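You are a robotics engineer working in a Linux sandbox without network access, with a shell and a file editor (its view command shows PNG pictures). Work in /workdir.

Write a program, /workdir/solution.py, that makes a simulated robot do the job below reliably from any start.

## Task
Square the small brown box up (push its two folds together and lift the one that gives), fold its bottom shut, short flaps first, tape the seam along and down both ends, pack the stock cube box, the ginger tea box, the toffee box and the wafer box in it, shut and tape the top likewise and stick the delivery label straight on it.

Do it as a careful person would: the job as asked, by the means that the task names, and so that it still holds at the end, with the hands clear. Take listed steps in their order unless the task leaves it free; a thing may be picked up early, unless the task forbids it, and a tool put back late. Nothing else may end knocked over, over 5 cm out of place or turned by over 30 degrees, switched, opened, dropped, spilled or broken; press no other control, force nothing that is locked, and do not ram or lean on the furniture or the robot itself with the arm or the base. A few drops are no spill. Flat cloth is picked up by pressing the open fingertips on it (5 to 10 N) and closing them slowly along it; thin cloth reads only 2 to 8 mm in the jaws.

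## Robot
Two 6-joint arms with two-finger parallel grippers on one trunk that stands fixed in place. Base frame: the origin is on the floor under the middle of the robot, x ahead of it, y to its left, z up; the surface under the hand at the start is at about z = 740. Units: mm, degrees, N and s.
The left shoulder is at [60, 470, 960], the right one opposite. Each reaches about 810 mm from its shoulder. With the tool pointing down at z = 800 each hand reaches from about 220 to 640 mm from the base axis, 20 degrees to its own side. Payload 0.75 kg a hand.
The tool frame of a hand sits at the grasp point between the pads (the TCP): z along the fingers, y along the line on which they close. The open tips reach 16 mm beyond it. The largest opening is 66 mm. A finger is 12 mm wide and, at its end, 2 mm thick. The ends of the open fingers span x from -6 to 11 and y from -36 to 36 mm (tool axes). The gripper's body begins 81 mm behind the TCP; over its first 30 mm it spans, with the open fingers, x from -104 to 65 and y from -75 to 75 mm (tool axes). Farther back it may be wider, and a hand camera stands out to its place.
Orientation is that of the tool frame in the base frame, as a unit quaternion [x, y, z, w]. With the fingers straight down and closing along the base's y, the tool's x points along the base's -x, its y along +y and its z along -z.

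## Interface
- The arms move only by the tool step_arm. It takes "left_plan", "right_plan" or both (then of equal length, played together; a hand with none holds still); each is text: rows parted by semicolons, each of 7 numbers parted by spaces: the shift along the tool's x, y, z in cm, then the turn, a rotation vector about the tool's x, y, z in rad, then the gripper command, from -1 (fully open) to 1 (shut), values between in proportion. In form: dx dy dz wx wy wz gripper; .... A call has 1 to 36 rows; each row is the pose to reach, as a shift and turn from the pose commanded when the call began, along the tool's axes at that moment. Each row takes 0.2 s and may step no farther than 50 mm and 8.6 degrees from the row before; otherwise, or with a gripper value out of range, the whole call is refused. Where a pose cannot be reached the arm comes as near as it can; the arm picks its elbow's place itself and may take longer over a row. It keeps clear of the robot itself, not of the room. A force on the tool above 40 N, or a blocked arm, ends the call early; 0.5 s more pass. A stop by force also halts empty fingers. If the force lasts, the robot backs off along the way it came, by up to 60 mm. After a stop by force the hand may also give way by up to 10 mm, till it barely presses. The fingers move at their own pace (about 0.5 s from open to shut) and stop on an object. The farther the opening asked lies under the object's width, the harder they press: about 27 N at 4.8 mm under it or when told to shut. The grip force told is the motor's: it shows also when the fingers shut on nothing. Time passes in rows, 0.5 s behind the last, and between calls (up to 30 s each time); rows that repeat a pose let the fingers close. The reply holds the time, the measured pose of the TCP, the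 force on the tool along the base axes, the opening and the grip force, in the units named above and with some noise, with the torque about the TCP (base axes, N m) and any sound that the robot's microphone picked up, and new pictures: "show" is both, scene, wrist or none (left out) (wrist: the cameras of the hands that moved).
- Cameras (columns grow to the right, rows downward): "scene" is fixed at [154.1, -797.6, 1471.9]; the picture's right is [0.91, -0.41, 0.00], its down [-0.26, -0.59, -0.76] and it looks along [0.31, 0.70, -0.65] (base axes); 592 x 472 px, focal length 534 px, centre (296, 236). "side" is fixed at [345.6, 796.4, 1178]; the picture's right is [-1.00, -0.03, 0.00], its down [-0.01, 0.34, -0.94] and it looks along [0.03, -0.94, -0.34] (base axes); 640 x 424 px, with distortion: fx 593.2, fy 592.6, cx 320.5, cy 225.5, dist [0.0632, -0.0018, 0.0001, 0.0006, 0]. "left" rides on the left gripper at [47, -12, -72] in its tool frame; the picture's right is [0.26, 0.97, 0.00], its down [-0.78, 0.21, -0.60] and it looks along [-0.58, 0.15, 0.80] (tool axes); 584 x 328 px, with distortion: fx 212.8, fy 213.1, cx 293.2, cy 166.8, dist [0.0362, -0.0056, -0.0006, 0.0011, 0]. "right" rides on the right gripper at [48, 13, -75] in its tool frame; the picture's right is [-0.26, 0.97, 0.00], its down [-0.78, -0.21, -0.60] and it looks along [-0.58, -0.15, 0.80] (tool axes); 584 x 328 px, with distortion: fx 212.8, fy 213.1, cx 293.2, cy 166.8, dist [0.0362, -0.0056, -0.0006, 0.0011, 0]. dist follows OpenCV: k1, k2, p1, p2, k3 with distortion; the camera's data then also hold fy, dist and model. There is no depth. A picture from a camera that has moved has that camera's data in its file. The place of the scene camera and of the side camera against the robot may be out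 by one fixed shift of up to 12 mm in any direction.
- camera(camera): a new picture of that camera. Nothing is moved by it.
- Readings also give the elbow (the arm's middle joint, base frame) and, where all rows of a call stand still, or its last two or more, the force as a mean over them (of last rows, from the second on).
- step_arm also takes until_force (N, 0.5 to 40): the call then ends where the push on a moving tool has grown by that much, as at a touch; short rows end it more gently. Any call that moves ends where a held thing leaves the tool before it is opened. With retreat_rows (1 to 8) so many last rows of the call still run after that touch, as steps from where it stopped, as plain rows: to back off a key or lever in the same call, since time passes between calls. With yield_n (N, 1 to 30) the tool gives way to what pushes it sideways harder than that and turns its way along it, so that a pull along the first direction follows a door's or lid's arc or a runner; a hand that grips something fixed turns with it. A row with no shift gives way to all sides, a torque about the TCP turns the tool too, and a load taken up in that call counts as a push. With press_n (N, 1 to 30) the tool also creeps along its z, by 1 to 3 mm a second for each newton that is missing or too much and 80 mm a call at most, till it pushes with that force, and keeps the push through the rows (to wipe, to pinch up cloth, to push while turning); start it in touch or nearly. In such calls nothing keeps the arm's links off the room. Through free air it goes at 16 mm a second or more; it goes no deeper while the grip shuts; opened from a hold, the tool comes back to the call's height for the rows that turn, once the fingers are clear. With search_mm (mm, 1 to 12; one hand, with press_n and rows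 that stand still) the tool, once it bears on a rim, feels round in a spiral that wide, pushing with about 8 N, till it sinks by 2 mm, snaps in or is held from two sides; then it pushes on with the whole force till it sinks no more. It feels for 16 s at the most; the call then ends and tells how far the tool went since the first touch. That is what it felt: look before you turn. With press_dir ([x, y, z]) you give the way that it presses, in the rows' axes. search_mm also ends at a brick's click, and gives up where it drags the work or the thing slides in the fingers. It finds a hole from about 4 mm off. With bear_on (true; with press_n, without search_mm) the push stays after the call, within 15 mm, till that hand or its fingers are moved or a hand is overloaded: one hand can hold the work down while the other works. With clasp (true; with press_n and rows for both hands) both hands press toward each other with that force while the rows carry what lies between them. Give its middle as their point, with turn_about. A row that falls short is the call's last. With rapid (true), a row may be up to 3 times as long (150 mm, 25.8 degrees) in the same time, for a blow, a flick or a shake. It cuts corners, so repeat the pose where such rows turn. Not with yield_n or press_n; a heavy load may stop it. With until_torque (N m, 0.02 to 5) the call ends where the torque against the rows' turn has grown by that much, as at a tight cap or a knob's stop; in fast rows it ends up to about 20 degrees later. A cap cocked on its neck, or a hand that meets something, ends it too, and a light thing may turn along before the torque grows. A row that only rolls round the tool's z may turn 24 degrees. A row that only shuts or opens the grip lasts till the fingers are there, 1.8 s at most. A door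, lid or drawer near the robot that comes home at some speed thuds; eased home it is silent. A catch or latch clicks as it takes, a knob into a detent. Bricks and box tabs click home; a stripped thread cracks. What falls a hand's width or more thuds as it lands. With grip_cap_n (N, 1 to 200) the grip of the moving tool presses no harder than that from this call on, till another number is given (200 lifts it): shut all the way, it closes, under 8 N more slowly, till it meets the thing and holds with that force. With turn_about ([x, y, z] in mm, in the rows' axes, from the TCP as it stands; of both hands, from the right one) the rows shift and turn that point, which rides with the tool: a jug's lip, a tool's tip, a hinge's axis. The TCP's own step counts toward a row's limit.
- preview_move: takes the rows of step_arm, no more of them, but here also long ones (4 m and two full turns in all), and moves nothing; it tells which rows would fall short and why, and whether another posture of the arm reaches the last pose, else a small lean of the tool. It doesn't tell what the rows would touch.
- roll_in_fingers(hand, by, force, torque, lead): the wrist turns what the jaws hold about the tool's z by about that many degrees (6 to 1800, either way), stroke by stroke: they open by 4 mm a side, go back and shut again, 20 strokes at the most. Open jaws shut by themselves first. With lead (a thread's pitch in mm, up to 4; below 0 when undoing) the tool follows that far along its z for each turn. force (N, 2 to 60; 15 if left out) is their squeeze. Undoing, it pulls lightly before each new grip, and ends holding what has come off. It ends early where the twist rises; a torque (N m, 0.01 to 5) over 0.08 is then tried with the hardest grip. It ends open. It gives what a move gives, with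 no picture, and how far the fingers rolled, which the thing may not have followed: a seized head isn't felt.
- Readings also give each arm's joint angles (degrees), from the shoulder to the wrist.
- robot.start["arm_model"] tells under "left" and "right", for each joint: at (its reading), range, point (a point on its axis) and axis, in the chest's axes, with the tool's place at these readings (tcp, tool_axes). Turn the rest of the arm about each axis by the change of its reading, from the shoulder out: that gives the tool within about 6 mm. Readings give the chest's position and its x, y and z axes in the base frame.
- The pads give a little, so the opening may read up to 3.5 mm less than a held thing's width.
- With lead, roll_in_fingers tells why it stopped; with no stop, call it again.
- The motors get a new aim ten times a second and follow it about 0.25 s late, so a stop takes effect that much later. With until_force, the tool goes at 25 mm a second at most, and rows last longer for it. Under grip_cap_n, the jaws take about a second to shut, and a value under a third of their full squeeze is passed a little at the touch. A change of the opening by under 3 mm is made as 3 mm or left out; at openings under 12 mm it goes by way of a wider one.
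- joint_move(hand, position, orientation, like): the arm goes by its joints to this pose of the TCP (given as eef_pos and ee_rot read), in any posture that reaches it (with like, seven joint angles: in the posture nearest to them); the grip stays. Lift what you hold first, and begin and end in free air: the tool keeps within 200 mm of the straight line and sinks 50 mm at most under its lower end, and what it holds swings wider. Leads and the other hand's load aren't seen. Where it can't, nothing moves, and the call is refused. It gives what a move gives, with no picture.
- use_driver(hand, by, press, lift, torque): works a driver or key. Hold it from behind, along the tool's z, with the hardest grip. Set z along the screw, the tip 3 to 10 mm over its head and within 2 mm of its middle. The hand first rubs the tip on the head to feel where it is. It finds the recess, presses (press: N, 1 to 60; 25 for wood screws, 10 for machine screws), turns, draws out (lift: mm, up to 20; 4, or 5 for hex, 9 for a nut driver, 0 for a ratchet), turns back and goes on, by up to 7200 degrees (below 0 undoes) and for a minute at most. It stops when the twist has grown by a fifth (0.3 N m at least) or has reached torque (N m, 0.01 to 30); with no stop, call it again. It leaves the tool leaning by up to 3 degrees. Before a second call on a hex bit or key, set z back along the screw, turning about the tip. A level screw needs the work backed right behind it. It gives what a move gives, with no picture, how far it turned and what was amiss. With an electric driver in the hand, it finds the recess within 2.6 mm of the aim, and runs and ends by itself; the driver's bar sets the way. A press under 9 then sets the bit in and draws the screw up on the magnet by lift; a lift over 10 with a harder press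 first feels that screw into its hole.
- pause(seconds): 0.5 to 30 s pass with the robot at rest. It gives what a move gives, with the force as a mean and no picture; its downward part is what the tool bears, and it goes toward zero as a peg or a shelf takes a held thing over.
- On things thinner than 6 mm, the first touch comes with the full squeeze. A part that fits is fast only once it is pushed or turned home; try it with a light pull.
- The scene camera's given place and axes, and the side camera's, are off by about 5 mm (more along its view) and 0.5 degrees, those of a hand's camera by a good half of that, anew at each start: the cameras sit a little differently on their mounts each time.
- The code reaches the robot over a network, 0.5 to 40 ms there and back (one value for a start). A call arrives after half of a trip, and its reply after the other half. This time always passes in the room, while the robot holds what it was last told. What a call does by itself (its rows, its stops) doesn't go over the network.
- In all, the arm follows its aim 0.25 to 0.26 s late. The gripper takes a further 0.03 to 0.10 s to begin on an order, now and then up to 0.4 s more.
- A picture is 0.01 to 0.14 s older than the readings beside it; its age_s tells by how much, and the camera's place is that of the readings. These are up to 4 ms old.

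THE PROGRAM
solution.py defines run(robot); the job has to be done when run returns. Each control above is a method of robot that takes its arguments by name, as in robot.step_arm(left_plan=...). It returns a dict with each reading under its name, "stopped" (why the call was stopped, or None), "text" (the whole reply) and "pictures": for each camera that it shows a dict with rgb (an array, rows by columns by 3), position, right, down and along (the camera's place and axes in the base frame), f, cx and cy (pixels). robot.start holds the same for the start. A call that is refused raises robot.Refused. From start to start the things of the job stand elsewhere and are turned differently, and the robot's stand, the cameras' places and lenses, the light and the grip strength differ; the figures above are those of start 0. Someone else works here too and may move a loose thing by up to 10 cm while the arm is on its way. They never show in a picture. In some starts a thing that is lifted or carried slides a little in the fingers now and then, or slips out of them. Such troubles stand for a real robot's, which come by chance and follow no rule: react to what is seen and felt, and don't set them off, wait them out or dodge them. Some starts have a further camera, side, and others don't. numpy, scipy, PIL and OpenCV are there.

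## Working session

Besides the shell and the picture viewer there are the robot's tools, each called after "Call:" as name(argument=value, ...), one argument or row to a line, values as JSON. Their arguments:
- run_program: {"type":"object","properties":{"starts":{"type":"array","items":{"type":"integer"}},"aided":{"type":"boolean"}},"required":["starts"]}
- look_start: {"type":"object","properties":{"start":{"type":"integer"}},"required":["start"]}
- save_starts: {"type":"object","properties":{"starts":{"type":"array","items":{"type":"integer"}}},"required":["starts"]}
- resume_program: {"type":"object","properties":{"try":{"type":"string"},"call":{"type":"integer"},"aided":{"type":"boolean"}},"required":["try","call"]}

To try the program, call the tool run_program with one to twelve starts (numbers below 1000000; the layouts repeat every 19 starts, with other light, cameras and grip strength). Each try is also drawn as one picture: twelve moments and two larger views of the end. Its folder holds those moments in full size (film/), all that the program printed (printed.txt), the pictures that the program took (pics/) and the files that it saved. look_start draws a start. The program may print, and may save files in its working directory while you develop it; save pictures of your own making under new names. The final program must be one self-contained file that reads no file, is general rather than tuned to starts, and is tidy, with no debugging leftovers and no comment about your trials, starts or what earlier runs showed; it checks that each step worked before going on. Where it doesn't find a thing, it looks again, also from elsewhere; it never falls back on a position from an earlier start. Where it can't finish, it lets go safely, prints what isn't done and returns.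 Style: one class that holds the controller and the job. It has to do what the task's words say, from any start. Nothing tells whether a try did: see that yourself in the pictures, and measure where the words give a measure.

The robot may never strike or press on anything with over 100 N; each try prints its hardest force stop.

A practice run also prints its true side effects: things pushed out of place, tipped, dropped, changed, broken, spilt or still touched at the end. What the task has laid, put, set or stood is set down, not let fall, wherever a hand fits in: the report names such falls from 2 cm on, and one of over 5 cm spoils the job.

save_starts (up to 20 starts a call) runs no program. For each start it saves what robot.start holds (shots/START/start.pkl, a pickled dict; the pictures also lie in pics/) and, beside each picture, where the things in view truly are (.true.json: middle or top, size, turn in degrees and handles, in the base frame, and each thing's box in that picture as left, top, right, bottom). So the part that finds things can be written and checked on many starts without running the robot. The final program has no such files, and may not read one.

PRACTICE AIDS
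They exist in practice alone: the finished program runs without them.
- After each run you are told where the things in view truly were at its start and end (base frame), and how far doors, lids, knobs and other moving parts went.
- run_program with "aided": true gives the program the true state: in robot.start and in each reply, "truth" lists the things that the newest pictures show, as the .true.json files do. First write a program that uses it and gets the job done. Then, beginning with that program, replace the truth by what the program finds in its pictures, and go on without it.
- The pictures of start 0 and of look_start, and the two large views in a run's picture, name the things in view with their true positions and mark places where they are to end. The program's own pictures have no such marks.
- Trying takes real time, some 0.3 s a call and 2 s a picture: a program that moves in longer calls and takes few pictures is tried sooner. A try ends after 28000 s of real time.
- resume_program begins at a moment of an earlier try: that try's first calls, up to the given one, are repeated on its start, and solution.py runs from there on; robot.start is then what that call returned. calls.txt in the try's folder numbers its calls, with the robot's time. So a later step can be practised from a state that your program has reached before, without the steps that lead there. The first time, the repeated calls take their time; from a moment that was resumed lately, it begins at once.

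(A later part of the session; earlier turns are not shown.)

Call:
run_program(
  starts=[268,230,102,249,256,275,7,27],
  aided=true,
)

```text
start 268: the program ran to its end; ended at 1462 s after 554 calls; force stops 0; side effects: none; picture: runs/113_start268/film.png
truly, at the start (base frame, mm): stock cube box middle [398.0, -23.0, 755.0], turned -160.0 degrees; small brown box inside top [344.0, -186.0, 818.0], turned -112.0 degrees; ginger tea box middle [384.0, 144.0, 760.0], turned -175.0 degrees; toffee box middle [347.0, 271.0, 756.0], turned 96.0 degrees; wafer box middle [610.0, -57.0, 759.0], turned -71.0 degrees; delivery label middle [572.0, 94.0, 815.0], turned -84.0 degrees; small brown box left wall middle [399.0, -170.0, 748.0], turned to 2.0 degrees (shut 90.0, open 0.0); small brown box left bottom flap middle [320.0, -138.0, 748.0], turned to 0.0 degrees (shut 90.0, open 0.0); small brown box front bottom flap middle [303.0, -169.0, 742.0], turned to 0.0 degrees (shut 90.0, open 0.0); small brown box left top flap middle [478.0, -201.0, 748.0], turned to 0.0 degrees (shut 90.0, open 0.0); small brown box front top flap middle [468.0, -235.0, 742.0], turned to 0.0 degrees (shut 90.0, open 0.0); small brown box back wall middle [330.0, -341.0, 751.0], turned to 178.0 degrees (shut 90.0, open 0.0); small brown box back bottom flap middle [247.0, -308.0, 751.0], turned to 0.0 degrees (shut 90.0, open 0.0); small brown box back top flap middle [412.0, -374.0, 751.0], turned to 0.0 degrees (shut 90.0, open 0.0); small brown box right bottom flap middle [238.0, -342.0, 744.0], turned to -0.0 degrees (shut 90.0, open 0.0)
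truly, at the end (base frame, mm): small brown box middle [392.0, -52.0, 792.0], turned -36.0 degrees; stock cube box middle [327.0, -51.0, 762.0], turned 143.0 degrees; small brown box inside top [347.0, -114.0, 748.0], turned -36.0 degrees; ginger tea box middle [365.0, -181.0, 767.0], turned -37.0 degrees; toffee box middle [282.0, -119.0, 763.0], turned -37.0 degrees; delivery label middle [367.0, -89.0, 845.0], turned -126.0 degrees; red tape gun middle [408.0, -594.0, 769.0], turned 2.0 degrees; small brown box back top flap middle [325.0, -146.0, 843.0], turned to 90.2 degrees (shut 90.0, open 0.0); small brown box back wall middle [302.0, -177.0, 792.0], turned to 90.4 degrees (shut 90.0, open 0.0); small brown box right wall middle [438.0, -181.0, 792.0], turned to 89.6 degrees (shut 90.0, open 0.0)
truly, parts that move: small brown box left wall turns from 90 (shut) to 0 (open) degrees: 2 at the start, 2 to 94 on the way, 89.6 at the end; small brown box left bottom flap turns from 90 (shut) to 0 (open) degrees: 0 at the start, 0 to 118.3 on the way, 89.7 at the end; small brown box front bottom flap turns from 90 (shut) to 0 (open) degrees: 0 at the start, -1.5 to 90.3 on the way, 90 at the end; small brown box left top flap turns from 90 (shut) to 0 (open) degrees: 0 at the start, 0 to 115.6 on the way, 89.9 at the end; small brown box front top flap turns from 90 (shut) to 0 (open) degrees: 0 at the start, -20 to 90.3 on the way, 90.3 at the end; small brown box back wall turns from 90 (shut) to 0 (open) degrees: 178 at the start, 86 to 178 on the way, 90.4 at the end; small brown box back bottom flap turns from 90 (shut) to 0 (open) degrees: 0 at the start, -9.9 to 90.3 on the way, 90 at the end; small brown box back top flap turns from 90 (shut) to 0 (open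) degrees: 0 at the start, -24.8 to 90.3 on the way, 90.2 at the end
The box is packed, taped and labelled.

start 230: the program ran to its end; ended at 1473 s after 568 calls; force stops 0; side effects: none; picture: runs/113_start230/film.png
truly, at the start (base frame, mm): small brown box middle [386.0, -202.0, 742.0], turned -112.0 degrees; stock cube box middle [398.0, -22.0, 755.0], turned -160.0 degrees; small brown box inside top [344.0, -186.0, 818.0], turned -112.0 degrees; ginger tea box middle [384.0, 144.0, 760.0], turned -175.0 degrees; toffee box middle [347.0, 271.0, 756.0], turned 96.0 degrees; wafer box middle [610.0, -57.0, 759.0], turned -71.0 degrees; delivery label middle [572.0, 95.0, 815.0], turned -84.0 degrees; small brown box left wall middle [399.0, -170.0, 748.0], turned to 2.0 degrees (shut 90.0, open 0.0); small brown box left top flap middle [478.0, -201.0, 748.0], turned to 0.0 degrees (shut 90.0, open 0.0); small brown box front top flap middle [468.0, -235.0, 742.0], turned to 0.0 degrees (shut 90.0, open 0.0); small brown box back wall middle [330.0, -341.0, 751.0], turned to 178.0 degrees (shut 90.0, open 0.0); small brown box back top flap middle [412.0, -374.0, 751.0], turned to 0.0 degrees (shut 90.0, open 0.0); small brown box left bottom flap middle [320.0, -138.0, 748.0], turned to 0.0 degrees (shut 90.0, open 0.0); small brown box front bottom flap middle [303.0, -169.0, 742.0], turned to 0.0 degrees (shut 90.0, open 0.0); small brown box back bottom flap middle [247.0, -308.0, 751.0], turned to 0.0 degrees (shut 90.0, open 0.0); label feeder middle [598.0, 97.0, 777.0], turned -84.0 degrees
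truly, at the end (base frame, mm): small brown box middle [399.0, -47.0, 792.0], turned -36.0 degrees; stock cube box middle [339.0, -45.0, 762.0], turned 144.0 degrees; small brown box inside top [354.0, -109.0, 748.0], turned -36.0 degrees; ginger tea box middle [417.0, -108.0, 767.0], turned 145.0 degrees; toffee box middle [290.0, -111.0, 763.0], turned -36.0 degrees; wafer box middle [375.0, -175.0, 766.0], turned -37.0 degrees; delivery label middle [373.0, -81.0, 845.0], turned -126.0 degrees; red tape gun middle [405.0, -594.0, 769.0], turned 4.0 degrees; small brown box back top flap middle [332.0, -141.0, 843.0], turned to 90.2 degrees (shut 90.0, open 0.0); small brown box back wall middle [310.0, -172.0, 792.0], turned to 90.4 degrees (shut 90.0, open 0.0); small brown box right top flap middle [414.0, -153.0, 839.0], turned to 89.9 degrees (shut 90.0, open 0.0); small brown box right wall middle [445.0, -175.0, 792.0], turned to 89.6 degrees (shut 90.0, open 0.0)
truly, parts that move: small brown box left wall turns from 90 (shut) to 0 (open) degrees: 2 at the start, 2 to 93.5 on the way, 89.6 at the end; small brown box left top flap turns from 90 (shut) to 0 (open) degrees: 0 at the start, 0 to 115.2 on the way, 89.9 at the end; small brown box front top flap turns from 90 (shut) to 0 (open) degrees: 0 at the start, -20.8 to 90.3 on the way, 90.2 at the end; small brown box back wall turns from 90 (shut) to 0 (open) degrees: 178 at the start, 86.5 to 178 on the way, 90.4 at the end; small brown box back top flap turns from 90 (shut) to 0 (open) degrees: 0 at the start, -24.4 to 90.3 on the way, 90.2 at the end; small brown box left bottom flap turns from 90 (shut) to 0 (open) degrees: 0 at the start, 0 to 118.6 on the way, 89.7 at the end; small brown box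 front bottom flap turns from 90 (shut) to 0 (open) degrees: 0 at the start, -1.5 to 90.3 on the way, 90 at the end; small brown box back bottom flap turns from 90 (shut) to 0 (open) degrees: 0 at the start, -10.5 to 90.3 on the way, 90 at the end
Could not square the box: a move was stopped in row 4 (left hand): the held thing left the tool; the commanded pose is now the measured one.
The box is packed, taped and labelled.

start 102: the program ran to its end; ended at 1625 s after 591 calls; force stops 1, the hardest at 42 N; side effects: none; picture: runs/113_start102/film.png
truly, at the start (base frame, mm): small brown box middle [319.0, -153.0, 742.0], turned -80.0 degrees; stock cube box middle [330.0, 60.0, 755.0], turned -93.0 degrees; small brown box inside top [275.0, -161.0, 818.0], turned -80.0 degrees; ginger tea box middle [304.0, 259.0, 760.0], turned 74.0 degrees; toffee box middle [448.0, 64.0, 756.0], turned -40.0 degrees; wafer box middle [456.0, 219.0, 759.0], turned 21.0 degrees; delivery label middle [598.0, 136.0, 815.0], turned -113.0 degrees; small brown box left wall middle [313.0, -118.0, 748.0], turned to 2.0 degrees (shut 90.0, open 0.0); small brown box front top flap middle [407.0, -137.0, 742.0], turned to 0.0 degrees (shut 90.0, open 0.0); small brown box back wall middle [346.0, -300.0, 751.0], turned to 178.0 degrees (shut 90.0, open 0.0); small brown box left top flap middle [397.0, -103.0, 748.0], turned to 0.0 degrees (shut 90.0, open 0.0); small brown box back top flap middle [433.0, -285.0, 751.0], turned to 0.0 degrees (shut 90.0, open 0.0); small brown box front bottom flap middle [232.0, -169.0, 742.0], turned to 0.0 degrees (shut 90.0, open 0.0); small brown box left bottom flap middle [229.0, -133.0, 748.0], turned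 to 0.0 degrees (shut 90.0, open 0.0); small brown box back bottom flap middle [258.0, -316.0, 751.0], turned to 0.0 degrees (shut 90.0, open 0.0); red tape gun middle [509.0, -475.0, 769.0], turned 21.0 degrees
truly, at the end (base frame, mm): small brown box middle [395.0, -54.0, 792.0], turned -33.0 degrees; stock cube box middle [332.0, -54.0, 762.0], turned 147.0 degrees; small brown box inside top [353.0, -118.0, 748.0], turned -33.0 degrees; ginger tea box middle [378.0, -184.0, 767.0], turned 149.0 degrees; toffee box middle [290.0, -123.0, 763.0], turned 147.0 degrees; wafer box middle [414.0, -113.0, 766.0], turned 148.0 degrees; delivery label middle [366.0, -91.0, 845.0], turned -124.0 degrees; small brown box back top flap middle [333.0, -151.0, 843.0], turned to 90.2 degrees (shut 90.0, open 0.0); red tape gun middle [512.0, -469.0, 769.0], turned 22.0 degrees; small brown box back wall middle [312.0, -183.0, 792.0], turned to 90.4 degrees (shut 90.0, open 0.0); small brown box right top flap middle [415.0, -159.0, 839.0], turned to 90.0 degrees (shut 90.0, open 0.0); small brown box right wall middle [447.0, -179.0, 792.0], turned to 89.6 degrees (shut 90.0, open 0.0)
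truly, parts that move: small brown box left wall turns from 90 (shut) to 0 (open) degrees: 2 at the start, 2 to 98.4 on the way, 89.6 at the end; small brown box front top flap turns from 90 (shut) to 0 (open) degrees: 0 at the start, -20.3 to 90.3 on the way, 90.3 at the end; small brown box back wall turns from 90 (shut) to 0 (open) degrees: 178 at the start, 81.6 to 178 on the way, 90.4 at the end; small brown box left top flap turns from 90 (shut) to 0 (open) degrees: 0 at the start, 0 to 119.6 on the way, 90 at the end; small brown box back top flap turns from 90 (shut) to 0 (open) degrees: 0 at the start, -25.2 to 90.3 on the way, 90.2 at the end; small brown box front bottom flap turns from 90 (shut) to 0 (open) degrees: 0 at the start, -4.9 to 90.3 on the way, 90 at the end; small brown box left bottom flap turns from 90 (shut) to 0 (open) degrees: 0 at the start, -0.1 to 121 on the way, 89.7 at the end; small brown box back bottom flap turns from 90 (shut) to 0 (open) degrees: 0 at the start, -9.2 to 90.3 on the way, 90 at the end
Could not shut and tape its bottom: the tape has gaps.
The box is packed, taped and labelled.

start 249: the program ran to its end; ended at 1563 s after 585 calls; force stops 0; side effects: none; picture: runs/113_start249/film.png
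truly, at the start (base frame, mm): small brown box middle [386.0, -202.0, 742.0], turned -112.0 degrees; stock cube box middle [398.0, -23.0, 755.0], turned -160.0 degrees; small brown box inside top [344.0, -186.0, 818.0], turned -112.0 degrees; ginger tea box middle [384.0, 144.0, 760.0], turned -175.0 degrees; toffee box middle [347.0, 271.0, 756.0], turned 96.0 degrees; wafer box middle [610.0, -57.0, 759.0], turned -71.0 degrees; delivery label middle [572.0, 94.0, 815.0], turned -84.0 degrees; small brown box back wall middle [330.0, -341.0, 751.0], turned to 178.0 degrees (shut 90.0, open 0.0); small brown box left wall middle [399.0, -170.0, 748.0], turned to 2.0 degrees (shut 90.0, open 0.0); small brown box back top flap middle [412.0, -374.0, 751.0], turned to 0.0 degrees (shut 90.0, open 0.0); small brown box front top flap middle [468.0, -235.0, 742.0], turned to 0.0 degrees (shut 90.0, open 0.0); small brown box left top flap middle [478.0, -201.0, 748.0], turned to 0.0 degrees (shut 90.0, open 0.0); small brown box back bottom flap middle [247.0, -308.0, 751.0], turned to 0.0 degrees (shut 90.0, open 0.0); small brown box right wall middle [317.0, -374.0, 744.0], turned to 2.0 degrees (shut 90.0, open 0.0); small brown box front bottom flap middle [303.0, -169.0, 742.0], turned to 0.0 degrees (shut 90.0, open 0.0); small brown box left bottom flap middle [320.0, -138.0, 748.0], turned to 0.0 degrees (shut 90.0, open 0.0)
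truly, at the end (base frame, mm): small brown box middle [398.0, -50.0, 792.0], turned -34.0 degrees; stock cube box middle [342.0, -49.0, 762.0], turned 144.0 degrees; small brown box inside top [355.0, -114.0, 748.0], turned -34.0 degrees; ginger tea box middle [425.0, -106.0, 767.0], turned 144.0 degrees; toffee box middle [291.0, -122.0, 763.0], turned -34.0 degrees; wafer box middle [377.0, -173.0, 766.0], turned -35.0 degrees; delivery label middle [371.0, -90.0, 845.0], turned -125.0 degrees; red tape gun middle [407.0, -598.0, 769.0], turned 3.0 degrees; small brown box back top flap middle [334.0, -147.0, 843.0], turned to 90.2 degrees (shut 90.0, open 0.0); small brown box back wall middle [313.0, -178.0, 792.0], turned to 90.4 degrees (shut 90.0, open 0.0); small brown box right top flap middle [416.0, -156.0, 839.0], turned to 89.9 degrees (shut 90.0, open 0.0); small brown box right wall middle [448.0, -177.0, 792.0], turned to 89.6 degrees (shut 90.0, open 0.0)
truly, parts that move: small brown box back wall turns from 90 (shut) to 0 (open) degrees: 178 at the start, 85.5 to 178 on the way, 90.4 at the end; small brown box left wall turns from 90 (shut) to 0 (open) degrees: 2 at the start, 2 to 94.5 on the way, 89.6 at the end; small brown box back top flap turns from 90 (shut) to 0 (open) degrees: 0 at the start, -24.1 to 90.3 on the way, 90.2 at the end; small brown box front top flap turns from 90 (shut) to 0 (open) degrees: 0 at the start, -20.3 to 90.3 on the way, 90.2 at the end; small brown box left top flap turns from 90 (shut) to 0 (open) degrees: 0 at the start, 0 to 115.2 on the way, 89.9 at the end; small brown box back bottom flap turns from 90 (shut) to 0 (open) degrees: 0 at the start, -9.4 to 90.3 on the way, 90 at the end; small brown box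 right wall turns from 90 (shut) to 0 (open) degrees: 2 at the start, 2 to 94.5 on the way, 89.6 at the end; small brown box front bottom flap turns from 90 (shut) to 0 (open) degrees: 0 at the start, -1.4 to 90.2 on the way, 90 at the end
Could not square the box: a move was stopped in row 5 (left hand): the held thing left the tool; the commanded pose is now the measured one.
The box is packed, taped and labelled.

start 256: the program ran to its end; ended at 1517 s after 554 calls; force stops 0; side effects: none; picture: runs/113_start256/film.png
truly, at the start (base frame, mm): small brown box middle [405.0, -105.0, 742.0], turned -84.0 degrees; stock cube box middle [408.0, 68.0, 755.0], turned 171.0 degrees; small brown box inside top [360.0, -110.0, 818.0], turned -84.0 degrees; ginger tea box middle [328.0, 271.0, 760.0], turned 85.0 degrees; toffee box middle [442.0, 170.0, 756.0], turned 96.0 degrees; wafer box middle [589.0, 260.0, 759.0], turned -172.0 degrees; delivery label middle [610.0, 132.0, 815.0], turned -111.0 degrees; small brown box back wall middle [420.0, -254.0, 751.0], turned to 178.0 degrees (shut 90.0, open 0.0); small brown box front bottom flap middle [316.0, -114.0, 742.0], turned to 0.0 degrees (shut 90.0, open 0.0); small brown box left wall middle [401.0, -70.0, 748.0], turned to 2.0 degrees (shut 90.0, open 0.0); small brown box back bottom flap middle [332.0, -264.0, 751.0], turned to 0.0 degrees (shut 90.0, open 0.0); small brown box left bottom flap middle [316.0, -79.0, 748.0], turned to 0.0 degrees (shut 90.0, open 0.0); small brown box right wall middle [424.0, -289.0, 744.0], turned to 2.0 degrees (shut 90.0, open 0.0); small brown box right bottom flap middle [339.0, -298.0, 744.0], turned to -0.0 degrees (shut 90.0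, open 0.0); small brown box front top flap middle [493.0, -96.0, 742.0], turned to 0.0 degrees (shut 90.0, open 0.0); small brown box left top flap middle [485.0, -61.0, 748.0], turned to 0.0 degrees (shut 90.0, open 0.0)
truly, at the end (base frame, mm): small brown box middle [400.0, -85.0, 792.0], turned -36.0 degrees; stock cube box middle [340.0, -83.0, 762.0], turned -38.0 degrees; small brown box inside top [354.0, -147.0, 748.0], turned -36.0 degrees; ginger tea box middle [424.0, -141.0, 767.0], turned 145.0 degrees; toffee box middle [292.0, -151.0, 763.0], turned -36.0 degrees; wafer box middle [377.0, -213.0, 766.0], turned 146.0 degrees; delivery label middle [372.0, -127.0, 845.0], turned -126.0 degrees; small brown box back top flap middle [332.0, -178.0, 843.0], turned to 90.2 degrees (shut 90.0, open 0.0); small brown box right top flap middle [414.0, -191.0, 839.0], turned to 90.0 degrees (shut 90.0, open 0.0); small brown box back wall middle [309.0, -209.0, 792.0], turned to 90.2 degrees (shut 90.0, open 0.0); small brown box right wall middle [444.0, -213.0, 792.0], turned to 89.8 degrees (shut 90.0, open 0.0); small brown box front top flap middle [377.0, -116.0, 843.0], turned to 90.3 degrees (shut 90.0, open 0.0); small brown box left top flap middle [295.0, -103.0, 839.0], turned to 90.0 degrees (shut 90.0, open 0.0); red tape gun middle [574.0, -402.0, 769.0], turned 19.0 degrees; small brown box back bottom flap middle [332.0, -178.0, 742.0], turned to 90.0 degrees (shut 90.0, open 0.0); small brown box right bottom flap middle [414.0, -191.0, 745.0], turned to 89.7 degrees (shut 90.0, open 0.0)
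truly, parts that move: small brown box back wall turns from 90 (shut) to 0 (open) degrees: 178 at the start, 89.5 to 178 on the way, 90.2 at the end; small brown box front bottom flap turns from 90 (shut) to 0 (open) degrees: 0 at the start, -0.9 to 90.3 on the way, 90 at the end; small brown box left wall turns from 90 (shut) to 0 (open) degrees: 2 at the start, 2 to 90.5 on the way, 89.8 at the end; small brown box back bottom flap turns from 90 (shut) to 0 (open) degrees: 0 at the start, -10.2 to 90.3 on the way, 90 at the end; small brown box left bottom flap turns from 90 (shut) to 0 (open) degrees: 0 at the start, 0 to 130.9 on the way, 89.7 at the end; small brown box right wall turns from 90 (shut) to 0 (open) degrees: 2 at the start, 2 to 90.5 on the way, 89.8 at the end; small brown box right bottom flap turns from 90 (shut) to 0 (open) degrees: -0 at the start, -0 to 129.4 on the way, 89.7 at the end; small brown box front top flap turns from 90 (shut) to 0 (open) degrees: 0 at the start, -18.5 to 90.3 on the way, 90.3 at the end
Could not pack 4 of the goods: a move was stopped in row 7 (left hand): the held thing left the tool; the commanded pose is now the measured one.
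Could not shut and tape the top: the tape was not cut.
The box is packed, taped and labelled.

start 275: the program ran to its end; ended at 1351 s after 490 calls; force stops 0; side effects: none; picture: runs/113_start275/film.png
truly, at the start (base frame, mm): small brown box middle [405.0, -105.0, 742.0], turned -84.0 degrees; stock cube box middle [408.0, 68.0, 755.0], turned 171.0 degrees; small brown box inside top [360.0, -110.0, 818.0], turned -84.0 degrees; ginger tea box middle [328.0, 271.0, 760.0], turned 85.0 degrees; toffee box middle [442.0, 170.0, 756.0], turned 96.0 degrees; wafer box middle [589.0, 260.0, 759.0], turned -172.0 degrees; delivery label middle [610.0, 132.0, 815.0], turned -111.0 degrees; small brown box left bottom flap middle [316.0, -79.0, 748.0], turned to 0.0 degrees (shut 90.0, open 0.0); small brown box front bottom flap middle [316.0, -114.0, 742.0], turned to 0.0 degrees (shut 90.0, open 0.0); small brown box left wall middle [401.0, -70.0, 748.0], turned to 2.0 degrees (shut 90.0, open 0.0); small brown box back bottom flap middle [332.0, -264.0, 751.0], turned to 0.0 degrees (shut 90.0, open 0.0); small brown box left top flap middle [485.0, -61.0, 748.0], turned to 0.0 degrees (shut 90.0, open 0.0); small brown box back wall middle [420.0, -254.0, 751.0], turned to 178.0 degrees (shut 90.0, open 0.0); small brown box front top flap middle [493.0, -96.0, 742.0], turned to 0.0 degrees (shut 90.0, open 0.0); small brown box right bottom flap middle [339.0, -298.0, 744.0], turned to -0.0 degrees (shut 90.0, open 0.0); small brown box right wall middle [424.0, -289.0, 744.0], turned to 2.0 degrees (shut 90.0, open 0.0)
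truly, at the end (base frame, mm): small brown box middle [396.0, -50.0, 792.0], turned -35.0 degrees; stock cube box middle [334.0, -50.0, 762.0], turned -33.0 degrees; small brown box inside top [352.0, -113.0, 748.0], turned -35.0 degrees; ginger tea box middle [418.0, -107.0, 767.0], turned 144.0 degrees; toffee box middle [289.0, -118.0, 763.0], turned -32.0 degrees; wafer box middle [376.0, -177.0, 766.0], turned -34.0 degrees; delivery label middle [367.0, -91.0, 845.0], turned -125.0 degrees; small brown box back top flap middle [331.0, -145.0, 843.0], turned to 90.2 degrees (shut 90.0, open 0.0); small brown box back wall middle [309.0, -176.0, 792.0], turned to 90.3 degrees (shut 90.0, open 0.0); small brown box right top flap middle [413.0, -155.0, 839.0], turned to 90.0 degrees (shut 90.0, open 0.0); small brown box right wall middle [444.0, -177.0, 792.0], turned to 89.7 degrees (shut 90.0, open 0.0); red tape gun middle [571.0, -410.0, 769.0], turned 19.0 degrees
truly, parts that move: small brown box left bottom flap turns from 90 (shut) to 0 (open) degrees: 0 at the start, 0 to 130.2 on the way, 89.7 at the end; small brown box front bottom flap turns from 90 (shut) to 0 (open) degrees: 0 at the start, -1.5 to 90.3 on the way, 90 at the end; small brown box left wall turns from 90 (shut) to 0 (open) degrees: 2 at the start, 2 to 91 on the way, 89.7 at the end; small brown box back bottom flap turns from 90 (shut) to 0 (open) degrees: 0 at the start, -10.5 to 90.3 on the way, 90 at the end; small brown box left top flap turns from 90 (shut) to 0 (open) degrees: 0 at the start, 0 to 117 on the way, 90 at the end; small brown box back wall turns from 90 (shut) to 0 (open) degrees: 178 at the start, 89 to 178 on the way, 90.3 at the end; small brown box front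 top flap turns from 90 (shut) to 0 (open) degrees: 0 at the start, -23.4 to 90.3 on the way, 90.3 at the end; small brown box right bottom flap turns from 90 (shut) to 0 (open) degrees: -0 at the start, -0 to 124.6 on the way, 89.7 at the end
The box is packed, taped and labelled.

start 7: the program ran to its end; ended at 1493 s after 550 calls; force stops 0; side effects: none; picture: runs/113_start7/film.png
truly, at the start (base frame, mm): small brown box middle [319.0, -153.0, 742.0], turned -80.0 degrees; stock cube box middle [330.0, 60.0, 755.0], turned -93.0 degrees; small brown box inside top [275.0, -161.0, 818.0], turned -80.0 degrees; ginger tea box middle [304.0, 259.0, 760.0], turned 74.0 degrees; toffee box middle [448.0, 64.0, 756.0], turned -40.0 degrees; wafer box middle [456.0, 219.0, 759.0], turned 21.0 degrees; delivery label middle [598.0, 136.0, 815.0], turned -113.0 degrees; small brown box left wall middle [313.0, -118.0, 748.0], turned to 2.0 degrees (shut 90.0, open 0.0); small brown box left top flap middle [397.0, -103.0, 748.0], turned to 0.0 degrees (shut 90.0, open 0.0); small brown box left bottom flap middle [229.0, -133.0, 748.0], turned to 0.0 degrees (shut 90.0, open 0.0); small brown box front top flap middle [407.0, -137.0, 742.0], turned to 0.0 degrees (shut 90.0, open 0.0); small brown box front bottom flap middle [232.0, -169.0, 742.0], turned to 0.0 degrees (shut 90.0, open 0.0); small brown box back wall middle [346.0, -300.0, 751.0], turned to 178.0 degrees (shut 90.0, open 0.0); small brown box back top flap middle [433.0, -285.0, 751.0], turned to 0.0 degrees (shut 90.0, open 0.0); label feeder middle [622.0, 126.0, 777.0], turned -113.0 degrees; small brown box back bottom flap middle [258.0, -316.0, 751.0], turned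 to 0.0 degrees (shut 90.0, open 0.0)
truly, at the end (base frame, mm): small brown box middle [405.0, -53.0, 792.0], turned -33.0 degrees; stock cube box middle [341.0, -54.0, 762.0], turned -33.0 degrees; small brown box inside top [363.0, -118.0, 748.0], turned -33.0 degrees; ginger tea box middle [385.0, -183.0, 767.0], turned 149.0 degrees; toffee box middle [299.0, -122.0, 763.0], turned 146.0 degrees; wafer box middle [429.0, -114.0, 766.0], turned 149.0 degrees; delivery label middle [379.0, -93.0, 846.0], turned -124.0 degrees; small brown box back top flap middle [343.0, -151.0, 843.0], turned to 90.2 degrees (shut 90.0, open 0.0); small brown box back wall middle [322.0, -183.0, 792.0], turned to 90.4 degrees (shut 90.0, open 0.0); red tape gun middle [529.0, -465.0, 769.0], turned 21.0 degrees; small brown box right top flap middle [425.0, -158.0, 839.0], turned to 89.9 degrees (shut 90.0, open 0.0); small brown box right wall middle [457.0, -179.0, 792.0], turned to 89.6 degrees (shut 90.0, open 0.0)
truly, parts that move: small brown box left wall turns from 90 (shut) to 0 (open) degrees: 2 at the start, 2 to 94.6 on the way, 89.6 at the end; small brown box left top flap turns from 90 (shut) to 0 (open) degrees: 0 at the start, 0 to 120 on the way, 89.9 at the end; small brown box left bottom flap turns from 90 (shut) to 0 (open) degrees: 0 at the start, 0 to 129.1 on the way, 89.7 at the end; small brown box front top flap turns from 90 (shut) to 0 (open) degrees: 0 at the start, -23.2 to 90.3 on the way, 90.2 at the end; small brown box front bottom flap turns from 90 (shut) to 0 (open) degrees: 0 at the start, -2.7 to 90.3 on the way, 90 at the end; small brown box back wall turns from 90 (shut) to 0 (open) degrees: 178 at the start, 85.4 to 178 on the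 way, 90.4 at the end; small brown box back top flap turns from 90 (shut) to 0 (open) degrees: 0 at the start, -25.1 to 90.3 on the way, 90.2 at the end; small brown box back bottom flap turns from 90 (shut) to 0 (open) degrees: 0 at the start, -4.7 to 90.3 on the way, 90 at the end
Could not pack 1 of the goods: a move was stopped in row 9 (right hand): the held thing left the tool; the commanded pose is now the measured one.
Could not shut and tape the top: the tape was not cut.
The box is packed, taped and labelled.

start 27: the program ran to its end; ended at 777 s after 307 calls; force stops 1, the hardest at 40 N; side effects: none; picture: runs/113_start27/film.png
truly, at the start (base frame, mm): small brown box middle [414.0, -150.0, 742.0], turned -74.0 degrees; stock cube box middle [296.0, 34.0, 755.0], turned 16.0 degrees; small brown box inside top [371.0, -163.0, 818.0], turned -74.0 degrees; ginger tea box middle [241.0, 159.0, 760.0], turned -3.0 degrees; toffee box middle [415.0, 35.0, 756.0], turned -84.0 degrees; wafer box middle [404.0, 218.0, 759.0], turned 154.0 degrees; delivery label middle [540.0, 58.0, 815.0], turned -55.0 degrees; small brown box back bottom flap middle [371.0, -319.0, 751.0], turned to 0.0 degrees (shut 90.0, open 0.0); small brown box back wall middle [456.0, -294.0, 751.0], turned to 178.0 degrees (shut 90.0, open 0.0); small brown box front bottom flap middle [328.0, -175.0, 742.0], turned to 0.0 degrees (shut 90.0, open 0.0); small brown box left bottom flap middle [322.0, -140.0, 748.0], turned to 0.0 degrees (shut 90.0, open 0.0); small brown box left wall middle [404.0, -116.0, 748.0], turned to 2.0 degrees (shut 90.0, open 0.0); small brown box right bottom flap middle [384.0, -351.0, 744.0], turned to -0.0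 degrees (shut 90.0, open 0.0); small brown box right wall middle [466.0, -328.0, 744.0], turned to 2.0 degrees (shut 90.0, open 0.0); small brown box back top flap middle [541.0, -269.0, 751.0], turned to 0.0 degrees (shut 90.0, open 0.0); small brown box front top flap middle [499.0, -125.0, 742.0], turned to 0.0 degrees (shut 90.0, open 0.0)
truly, at the end (base frame, mm): small brown box middle [441.0, -45.0, 866.0], turned 127.0 degrees; stock cube box middle [263.0, 77.0, 755.0], turned 15.0 degrees; small brown box inside top [380.0, -90.0, 911.0], turned 127.0 degrees; ginger tea box middle [241.0, 159.0, 760.0], turned -3.0 degrees; toffee box middle [402.0, 117.0, 756.0], turned -30.0 degrees; wafer box middle [404.0, 218.0, 759.0], turned 154.0 degrees; delivery label middle [540.0, 58.0, 815.0], turned -55.0 degrees; small brown box back bottom flap middle [343.0, -118.0, 940.0], turned to 52.5 degrees (shut 90.0, open 0.0); small brown box left bottom flap middle [424.0, -150.0, 915.0], turned to 87.2 degrees (shut 90.0, open 0.0); red tape gun middle [444.0, -519.0, 769.0], turned -3.0 degrees; small brown box left wall middle [447.0, -180.0, 866.0], turned to 89.9 degrees (shut 90.0, open 0.0); small brown box back wall middle [318.0, -136.0, 866.0], turned to 90.1 degrees (shut 90.0, open 0.0); small brown box front bottom flap middle [417.0, -63.0, 940.0], turned to 52.5 degrees (shut 90.0, open 0.0); small brown box left top flap middle [447.0, -180.0, 782.0], turned to 0.0 degrees (shut 90.0, open 0.0); small brown box back top flap middle [319.0, -136.0, 778.0], turned to 1.0 degrees (shut 90.0, open 0.0)
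truly, parts that move: small brown box back bottom flap turns from 90 (shut) to 0 (open) degrees: 0 at the start, -10.4 to 90.3 on the way, 52.5 at the end; small brown box back wall turns from 90 (shut) to 0 (open) degrees: 178 at the start, 88.5 to 178 on the way, 90.1 at the end; small brown box front bottom flap turns from 90 (shut) to 0 (open) degrees: 0 at the start, -0.6 to 90.3 on the way, 52.5 at the end; small brown box left bottom flap turns from 90 (shut) to 0 (open) degrees: 0 at the start, 0 to 122 on the way, 87.2 at the end; small brown box left wall turns from 90 (shut) to 0 (open) degrees: 2 at the start, 2 to 91.5 on the way, 89.9 at the end; small brown box right bottom flap turns from 90 (shut) to 0 (open) degrees: -0 at the start, -0 to 127.8 on the way, 87.2 at the end; small brown box right wall turns from 90 (shut) to 0 (open) degrees: 2 at the start, 2 to 91.5 on the way, 89.9 at the end; small brown box back top flap turns from 90 (shut) to 0 (open) degrees: 0 at the start, -2.8 to 2.8 on the way, 1 at the end
Could not shut and tape its bottom: a move was stopped in row 11 (right hand): the held thing left the tool; the commanded pose is now the measured one.
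Could not shut and tape its bottom: the tape was not cut.
Could not shut and tape its bottom: the right hand cannot get at its work.
Could not shut and tape its bottom: the right hand cannot get at its work.
Could not shut and tape its bottom: the right hand cannot get at its work.
Not done: shut and tape its bottom, turn it over, pack 1 of the goods, pack 2 of the goods, pack 3 of the goods, pack 4 of the goods, shut and tape the top, stick the label on.
```

```bash
cd /workdir && cp bak/final110.py solution.py; grep -n "TROUBLE\|MARK" runs/113_start27/log.txt | cut -c1-250; ./lg 113_start27 200 307 | cut -c1-230
```

```text
1:MARK 0 call 0 t=0
41:MARK 1 call 48 t=142
101:MARK 2 call 103 t=268
113:MARK 3 call 113 t=299
177:TROUBLE 167 shut and tape its bottom RuntimeError('a move was stopped in row 11 (right hand): the held thing left the tool; the commanded pose is now the measured one') ['seal:2271', 'tape:2207', 'take_gun:2161', 'reach:1125', 'travel:1102', 'pla
178:MARK T168 call 168 t=452
279:TROUBLE 264 shut and tape its bottom RuntimeError('the tape was not cut') ['seal:2271', 'tape:2233']
280:MARK T265 call 265 t=718
290:TROUBLE 275 shut and tape its bottom RuntimeError('the right hand cannot get at its work') ['seal:2270', 'shut:2053', 'fold:1995', 'reach:1122']
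291:MARK T276 call 276 t=740
302:TROUBLE 287 shut and tape its bottom RuntimeError('the right hand cannot get at its work') ['seal:2270', 'shut:2053', 'fold:1995', 'reach:1122']
303:MARK T288 call 288 t=754
314:TROUBLE 299 shut and tape its bottom RuntimeError('the right hand cannot get at its work') ['seal:2270', 'shut:2053', 'fold:1995', 'reach:1122']
315:MARK T300 call 300 t=768
323:MARK 4 call 307 t=777
200 shut/fold:1997 R [362 -157 938] e[2 2 10] F[-1 3 7] bbf 90 btf -1 lbf 90 rbf 90 small [381 -42 866] y149 t90
202 seal/shut:2059 L [321 -90 933] e[5 -7 38] F[0 0 22] w65.6 fbf 90
203 seal/shut:2060 R [328 -210 1026] e[0 0 -2] F[0 -1 -2] small [379 -44 866] y149 t90
fit 205 seal/shut/<genexpr>/see/fit:1343 [ 338.9 -103.7 -31. -0. 90. 91.3 90. 91.7] hits [115] of [120] doubt 0.4
SAW inverted [339 -104 -31 0 90 91 90 92] error [0 6 0]
fit 207 see/fit:1343 [ 435.2 -513.7 -1.2 0. ] hits [82] of [98] doubt 0.3
SAW tape gun [435 -514 -1 0] error [3 2 0]
208 reach/travel:1125 R [393 -531 876] e[0 0 1] F[1 0 3] w43.5 btf 1
fit 209 see/fit:1343 [ 434.1 -513.9 -0.9 0. ] hits [125] of [133] doubt 0.2
SAW tape gun [434 -514 -1 0] error [2 2 0]
211 take_gun/take:1476 R [393 -532 811] e[0 -1 3] F[1 0 1] w43.5
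212 take/settle:1477 R [391 -532 806] e[-1 -1 -2] F[0 0 0] w43.5
fit 213 take/unmoved:1478 [ 434.8 -513.6 -0.7 0. ] hits [125] of [167] doubt 0.1
214 take_gun/take:1479 R [391 -532 764] e[-1 -1 -2] F[1 -1 2] w43.5
215 take/jaws:1480 R [392 -532 764] e[-1 0 -2] F[0 -1 8] w21.8 g31 red t [432 -517 769] y-1 t0
216 tape/take_gun:2160 R [408 -605 885] e[-2 0 -2] F[-1 1 -7] w22.1 red t [447 -587 887] y4 t74
217 reach/travel:1125 R [380 -435 1199] e[-1 0 0] F[3 -2 -3] w21.8 red t [356 -407 1219] y141 t82
218 reach/travel:1125 R [460 -313 1129] e[1 0 0] F[4 0 -4] w21.8 red t [467 -309 1082] y124 t82
219 reach/travel:1125 R [460 -321 1236] e[1 0 -3] F[-4 0 -7] w21.8 red t [484 -326 1195] y70 t97
220 reach/travel:1125 R [606 -250 1012] e[-1 1 -1] F[-5 -1 -4] w21.8 red t [594 -232 972] y152 t89
222 tape/roll:2169 R [603 -254 946] e[-1 0 -1] F[0 0 -2] w21.8 phi 150 t83 roller [135 -19 16] fk [134 6 17] box [3 -5 0]
223 roll_on/roll:2169 R [591 -253 949] e[7 -11 1] F[15 -5 -5] w21.8 small [377 -43 866] y148 t90 phi 148 t83 roller [127 -22 12] fk [125 5 14] box [1 -5 0]
224 roll_on/roll:2169 R [596 -257 963] e[4 -10 -1] F[-1 -4 -5] w21.8 phi 154 t84 roller [127 -22 46] fk [126 3 47] box [0 -5 0]
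225 roll_on/roll:2169 R [605 -254 944] e[0 1 -3] F[8 0 -6] w21.8 phi 149 t82 roller [137 -19 11] fk [135 6 16] box [0 -5 0]
226 roll_on/roll:2169 R [589 -252 948] e[7 -11 1] F[15 -6 -5] w21.8 small [375 -43 866] y148 t90 phi 148 t83 roller [124 -20 11] fk [123 5 14] box [-2 -6 0]
227 roll_on/roll:2169 R [593 -254 963] e[5 -9 -1] F[0 -3 -5] w22.1 phi 152 t84 roller [124 -24 39] fk [121 4 47] box [-2 -6 0]
228 roll_on/roll:2169 R [605 -256 945] e[0 -1 -2] F[8 0 -5] w22.1 phi 147 t82 roller [141 -23 7] fk [137 5 16] box [-2 -6 0]
229 roll_on/roll:2169 R [586 -251 950] e[7 -12 3] F[15 -5 -6] w22.4 phi 146 t82 roller [124 -24 7] fk [119 4 19] box [-2 -6 0]
230 roll_on/roll:2169 R [588 -252 963] e[4 -9 -1] F[-2 -3 -5] w22.7 small [373 -42 866] y148 t90 phi 152 t84 roller [120 -32 42] fk [114 3 57] box [-5 -7 0]
231 tape/roll:2169 R [503 -196 1103] e[1 0 -2] F[5 1 -4] w21.8 phi 108 t72 roller [110 -33 76] fk [105 3 78] box [-2 -7 0]
233 land/roll:2169 R [426 -152 1108] e[0 -3 17] F[5 1 6] w21.8 phi 96 t72 roller [53 -36 70] fk [57 8 68] box [-2 -7 0]
234 seal/tape:2222 L [396 -63 932] e[-4 -7 39] F[-4 6 22] btf -3 small [446 -43 866] y127 t90 red t [438 -160 1062] y-140 t71
235 tape/roll:2169 R [287 -108 1109] e[6 -6 21] F[7 -1 9] w25.0 btf 0 small [443 -45 866] y126 t90 phi 75 t78 roller [-25 -54 64] fk [-66 9 70] box [33 33 0]
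236 tape/roll:2169 R [128 -3 1064] e[0 -1 -1] F[3 -5 -4] w21.8 phi 45 t81 roller [-125 -60 48] fk [-125 5 56] box [33 33 0]
237 tape/roll:2169 R [84 60 975] e[2 -1 -1] F[2 -4 -3] w21.8 phi 8 t87 roller [-131 -46 48] fk [-128 7 57] box [33 33 0]
239 roll_on/roll:2169 R [102 49 965] e[0 -1 -2] F[-2 5 -7] w21.8 phi 6 t87 roller [-108 -46 43] fk [-108 6 49] box [33 33 0]
240 roll_on/roll:2169 R [115 42 940] e[2 -1 0] F[-1 0 -1] w21.8 phi 9 t87 roller [-96 -47 10] fk [-95 6 18] box [33 33 0]
241 roll_on/roll:2169 R [80 62 964] e[1 -1 -3] F[1 0 -7] w21.8 phi 7 t87 roller [-134 -46 40] fk [-134 6 47] box [33 33 0]
242 roll_on/roll:2169 R [105 47 965] e[1 -1 -2] F[-2 5 -7] w21.8 phi 7 t88 roller [-105 -45 41] fk [-105 7 48] box [33 33 0]
243 roll_on/roll:2169 R [119 39 940] e[1 -1 1] F[-2 0 -2] w21.8 phi 8 t87 roller [-92 -46 13] fk [-91 6 19] box [33 33 0]
244 roll_on/roll:2169 R [80 62 964] e[1 -1 -3] F[2 -1 -7] w21.8 phi 6 t87 roller [-134 -45 41] fk [-134 6 47] box [33 33 0]
245 roll_on/roll:2169 R [107 46 964] e[0 0 -3] F[-2 5 -6] w21.8 phi 7 t88 roller [-102 -45 40] fk [-103 6 47] box [33 33 0]
246 roll_on/roll:2169 R [123 36 940] e[1 -2 0] F[-2 1 -2] w21.8 phi 9 t87 roller [-86 -48 10] fk [-85 5 18] box [33 33 0]
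247 seal/tape/cut/<genexpr>/roll:2169 R [173 -19 1033] e[-1 0 -1] F[-1 6 -5] w21.8 phi 58 t75 roller [-116 -62 0] fk [-114 3 3] box [33 33 0]
248 seal/tape/cut/<genexpr>/roll:2169 R [178 -21 1033] e[1 0 -1] F[-1 6 -5] w21.8 phi 58 t75 roller [-111 -61 0] fk [-109 4 3] box [33 33 0]
249 seal/tape/cut/<genexpr>/roll:2169 R [182 -23 1033] e[1 0 -1] F[-1 5 -5] w21.8 phi 59 t75 roller [-109 -62 -1] fk [-105 4 3] box [33 33 0]
250 tape/roll:2169 R [141 0 1076] e[0 0 -3] F[0 0 -7] w21.8 phi 58 t75 roller [-154 -61 42] fk [-151 4 46] box [33 33 0]
251 seal/tape:2229 L [432 20 1013] e[0 1 -1] F[3 -2 -1] w65.6 bbf 52 fbf 52 lbf 87 small [441 -45 866] y127 t90
252 reach/travel:1125 R [469 -321 1150] e[1 -2 -1] F[4 2 -3] w21.8 red t [475 -316 1102] y128 t79
253 reach/travel:1125 R [352 -223 1113] e[0 -2 -1] F[-3 0 -5] w21.8 red t [318 -206 1129] y158 t73
254 reach/travel:1125 R [420 -544 937] e[-1 1 1] F[-4 2 -4] w21.8 red t [458 -524 949] y8 t76
255 reach/travel:1125 R [409 -606 888] e[-1 -1 1] F[-2 3 -3] w21.8 red t [451 -593 891] y-3 t75
256 put_back/put:1494 R [401 -533 780] e[9 -1 14] F[-8 2 34] w22.1 red t [443 -519 769] y-3 t0
257 put/settle:1495 R [402 -532 780] e[10 -1 14] F[-1 0 3] w21.8
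> 257 stopped in row 1 (right hand): the force on the tool passed its limit at 40 N (the readings are from after the stop)
258 settle/anchor:1132 L [431 20 1014] e[0 1 0] F[4 -4 -2] w65.6
259 settle/anchor:1132 R [402 -532 780] e[0 0 0] F[-1 -1 0] w21.8
260 put/settle:1495 R [402 -532 780] e[10 -1 14] F[1 2 16] w21.8
261 put_back/put:1496 R [402 -532 780] e[10 -1 14] F[1 2 16] w21.8
262 put/jaws:1498 R [393 -531 768] e[1 0 2] F[2 0 1] w43.8 g0
263 put_back/put:1499 R [391 -531 876] e[-1 0 0] F[-1 0 -3] w43.8
fit 264 see/fit:1343 [ 446.3 -516. -2.4 0. ] hits [114] of [119] doubt 0.2
SAW tape gun [446 -516 -2 0] error [2 3 1]
TROUBLE 264 shut and tape its bottom RuntimeError('the tape was not cut') ['seal:2271', 'tape:2233']
MARK T265 call 265
268 go_to_any/travel:1111 R [161 -253 1124] e[-1 -1 1] F[0 1 -3] w65.6 rbf 87
fit 269 see/fit:1343 [374.1 -78.4 -52.7 -6.1 90. 91.4 88.1 91.3] hits [86] of [146] doubt 0.7
SAW inverted [374 -78 -53 -6 90 91 88 91] error [-6 12 0]
TAPED 1 False
TROUBLE 275 shut and tape its bottom RuntimeError('the right hand cannot get at its work') ['seal:2270', 'shut:2053', 'fold:1995', 'reach:1122']
MARK T276 call 276
277 let_go/jaws:2374 R [495 -323 1018] e[0 -1 3] F[-5 -3 -1] w65.6 g0
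fit 281 see/fit:1343 [380.4 -85.4 -52.4 -0.5 90. 55.5 88.1 52. ] hits [83] of [103] doubt 0.7
SAW inverted [380 -85 -52 -1 90 55 88 52] error [1 5 1]
TAPED 1 False
TROUBLE 287 shut and tape its bottom RuntimeError('the right hand cannot get at its work') ['seal:2270', 'shut:2053', 'fold:1995', 'reach:1122']
MARK T288 call 288
289 let_go/jaws:2374 R [471 -266 952] e[0 0 2] F[-5 -3 -1] w65.6 g0
fit 293 see/fit:1343 [379. -86.5 -53.1 -0.9 90. 50. 88.1 52.1] hits [114] of [127] doubt 0.6
SAW inverted [379 -87 -53 -1 90 50 88 52] error [-1 4 0]
TAPED 1 False
TROUBLE 299 shut and tape its bottom RuntimeError('the right hand cannot get at its work') ['seal:2270', 'shut:2053', 'fold:1995', 'reach:1122']
MARK T300 call 300
301 let_go/jaws:2374 R [480 -309 980] e[0 0 2] F[-7 -2 -2] w65.6 g0
MARK 4 call 307
```

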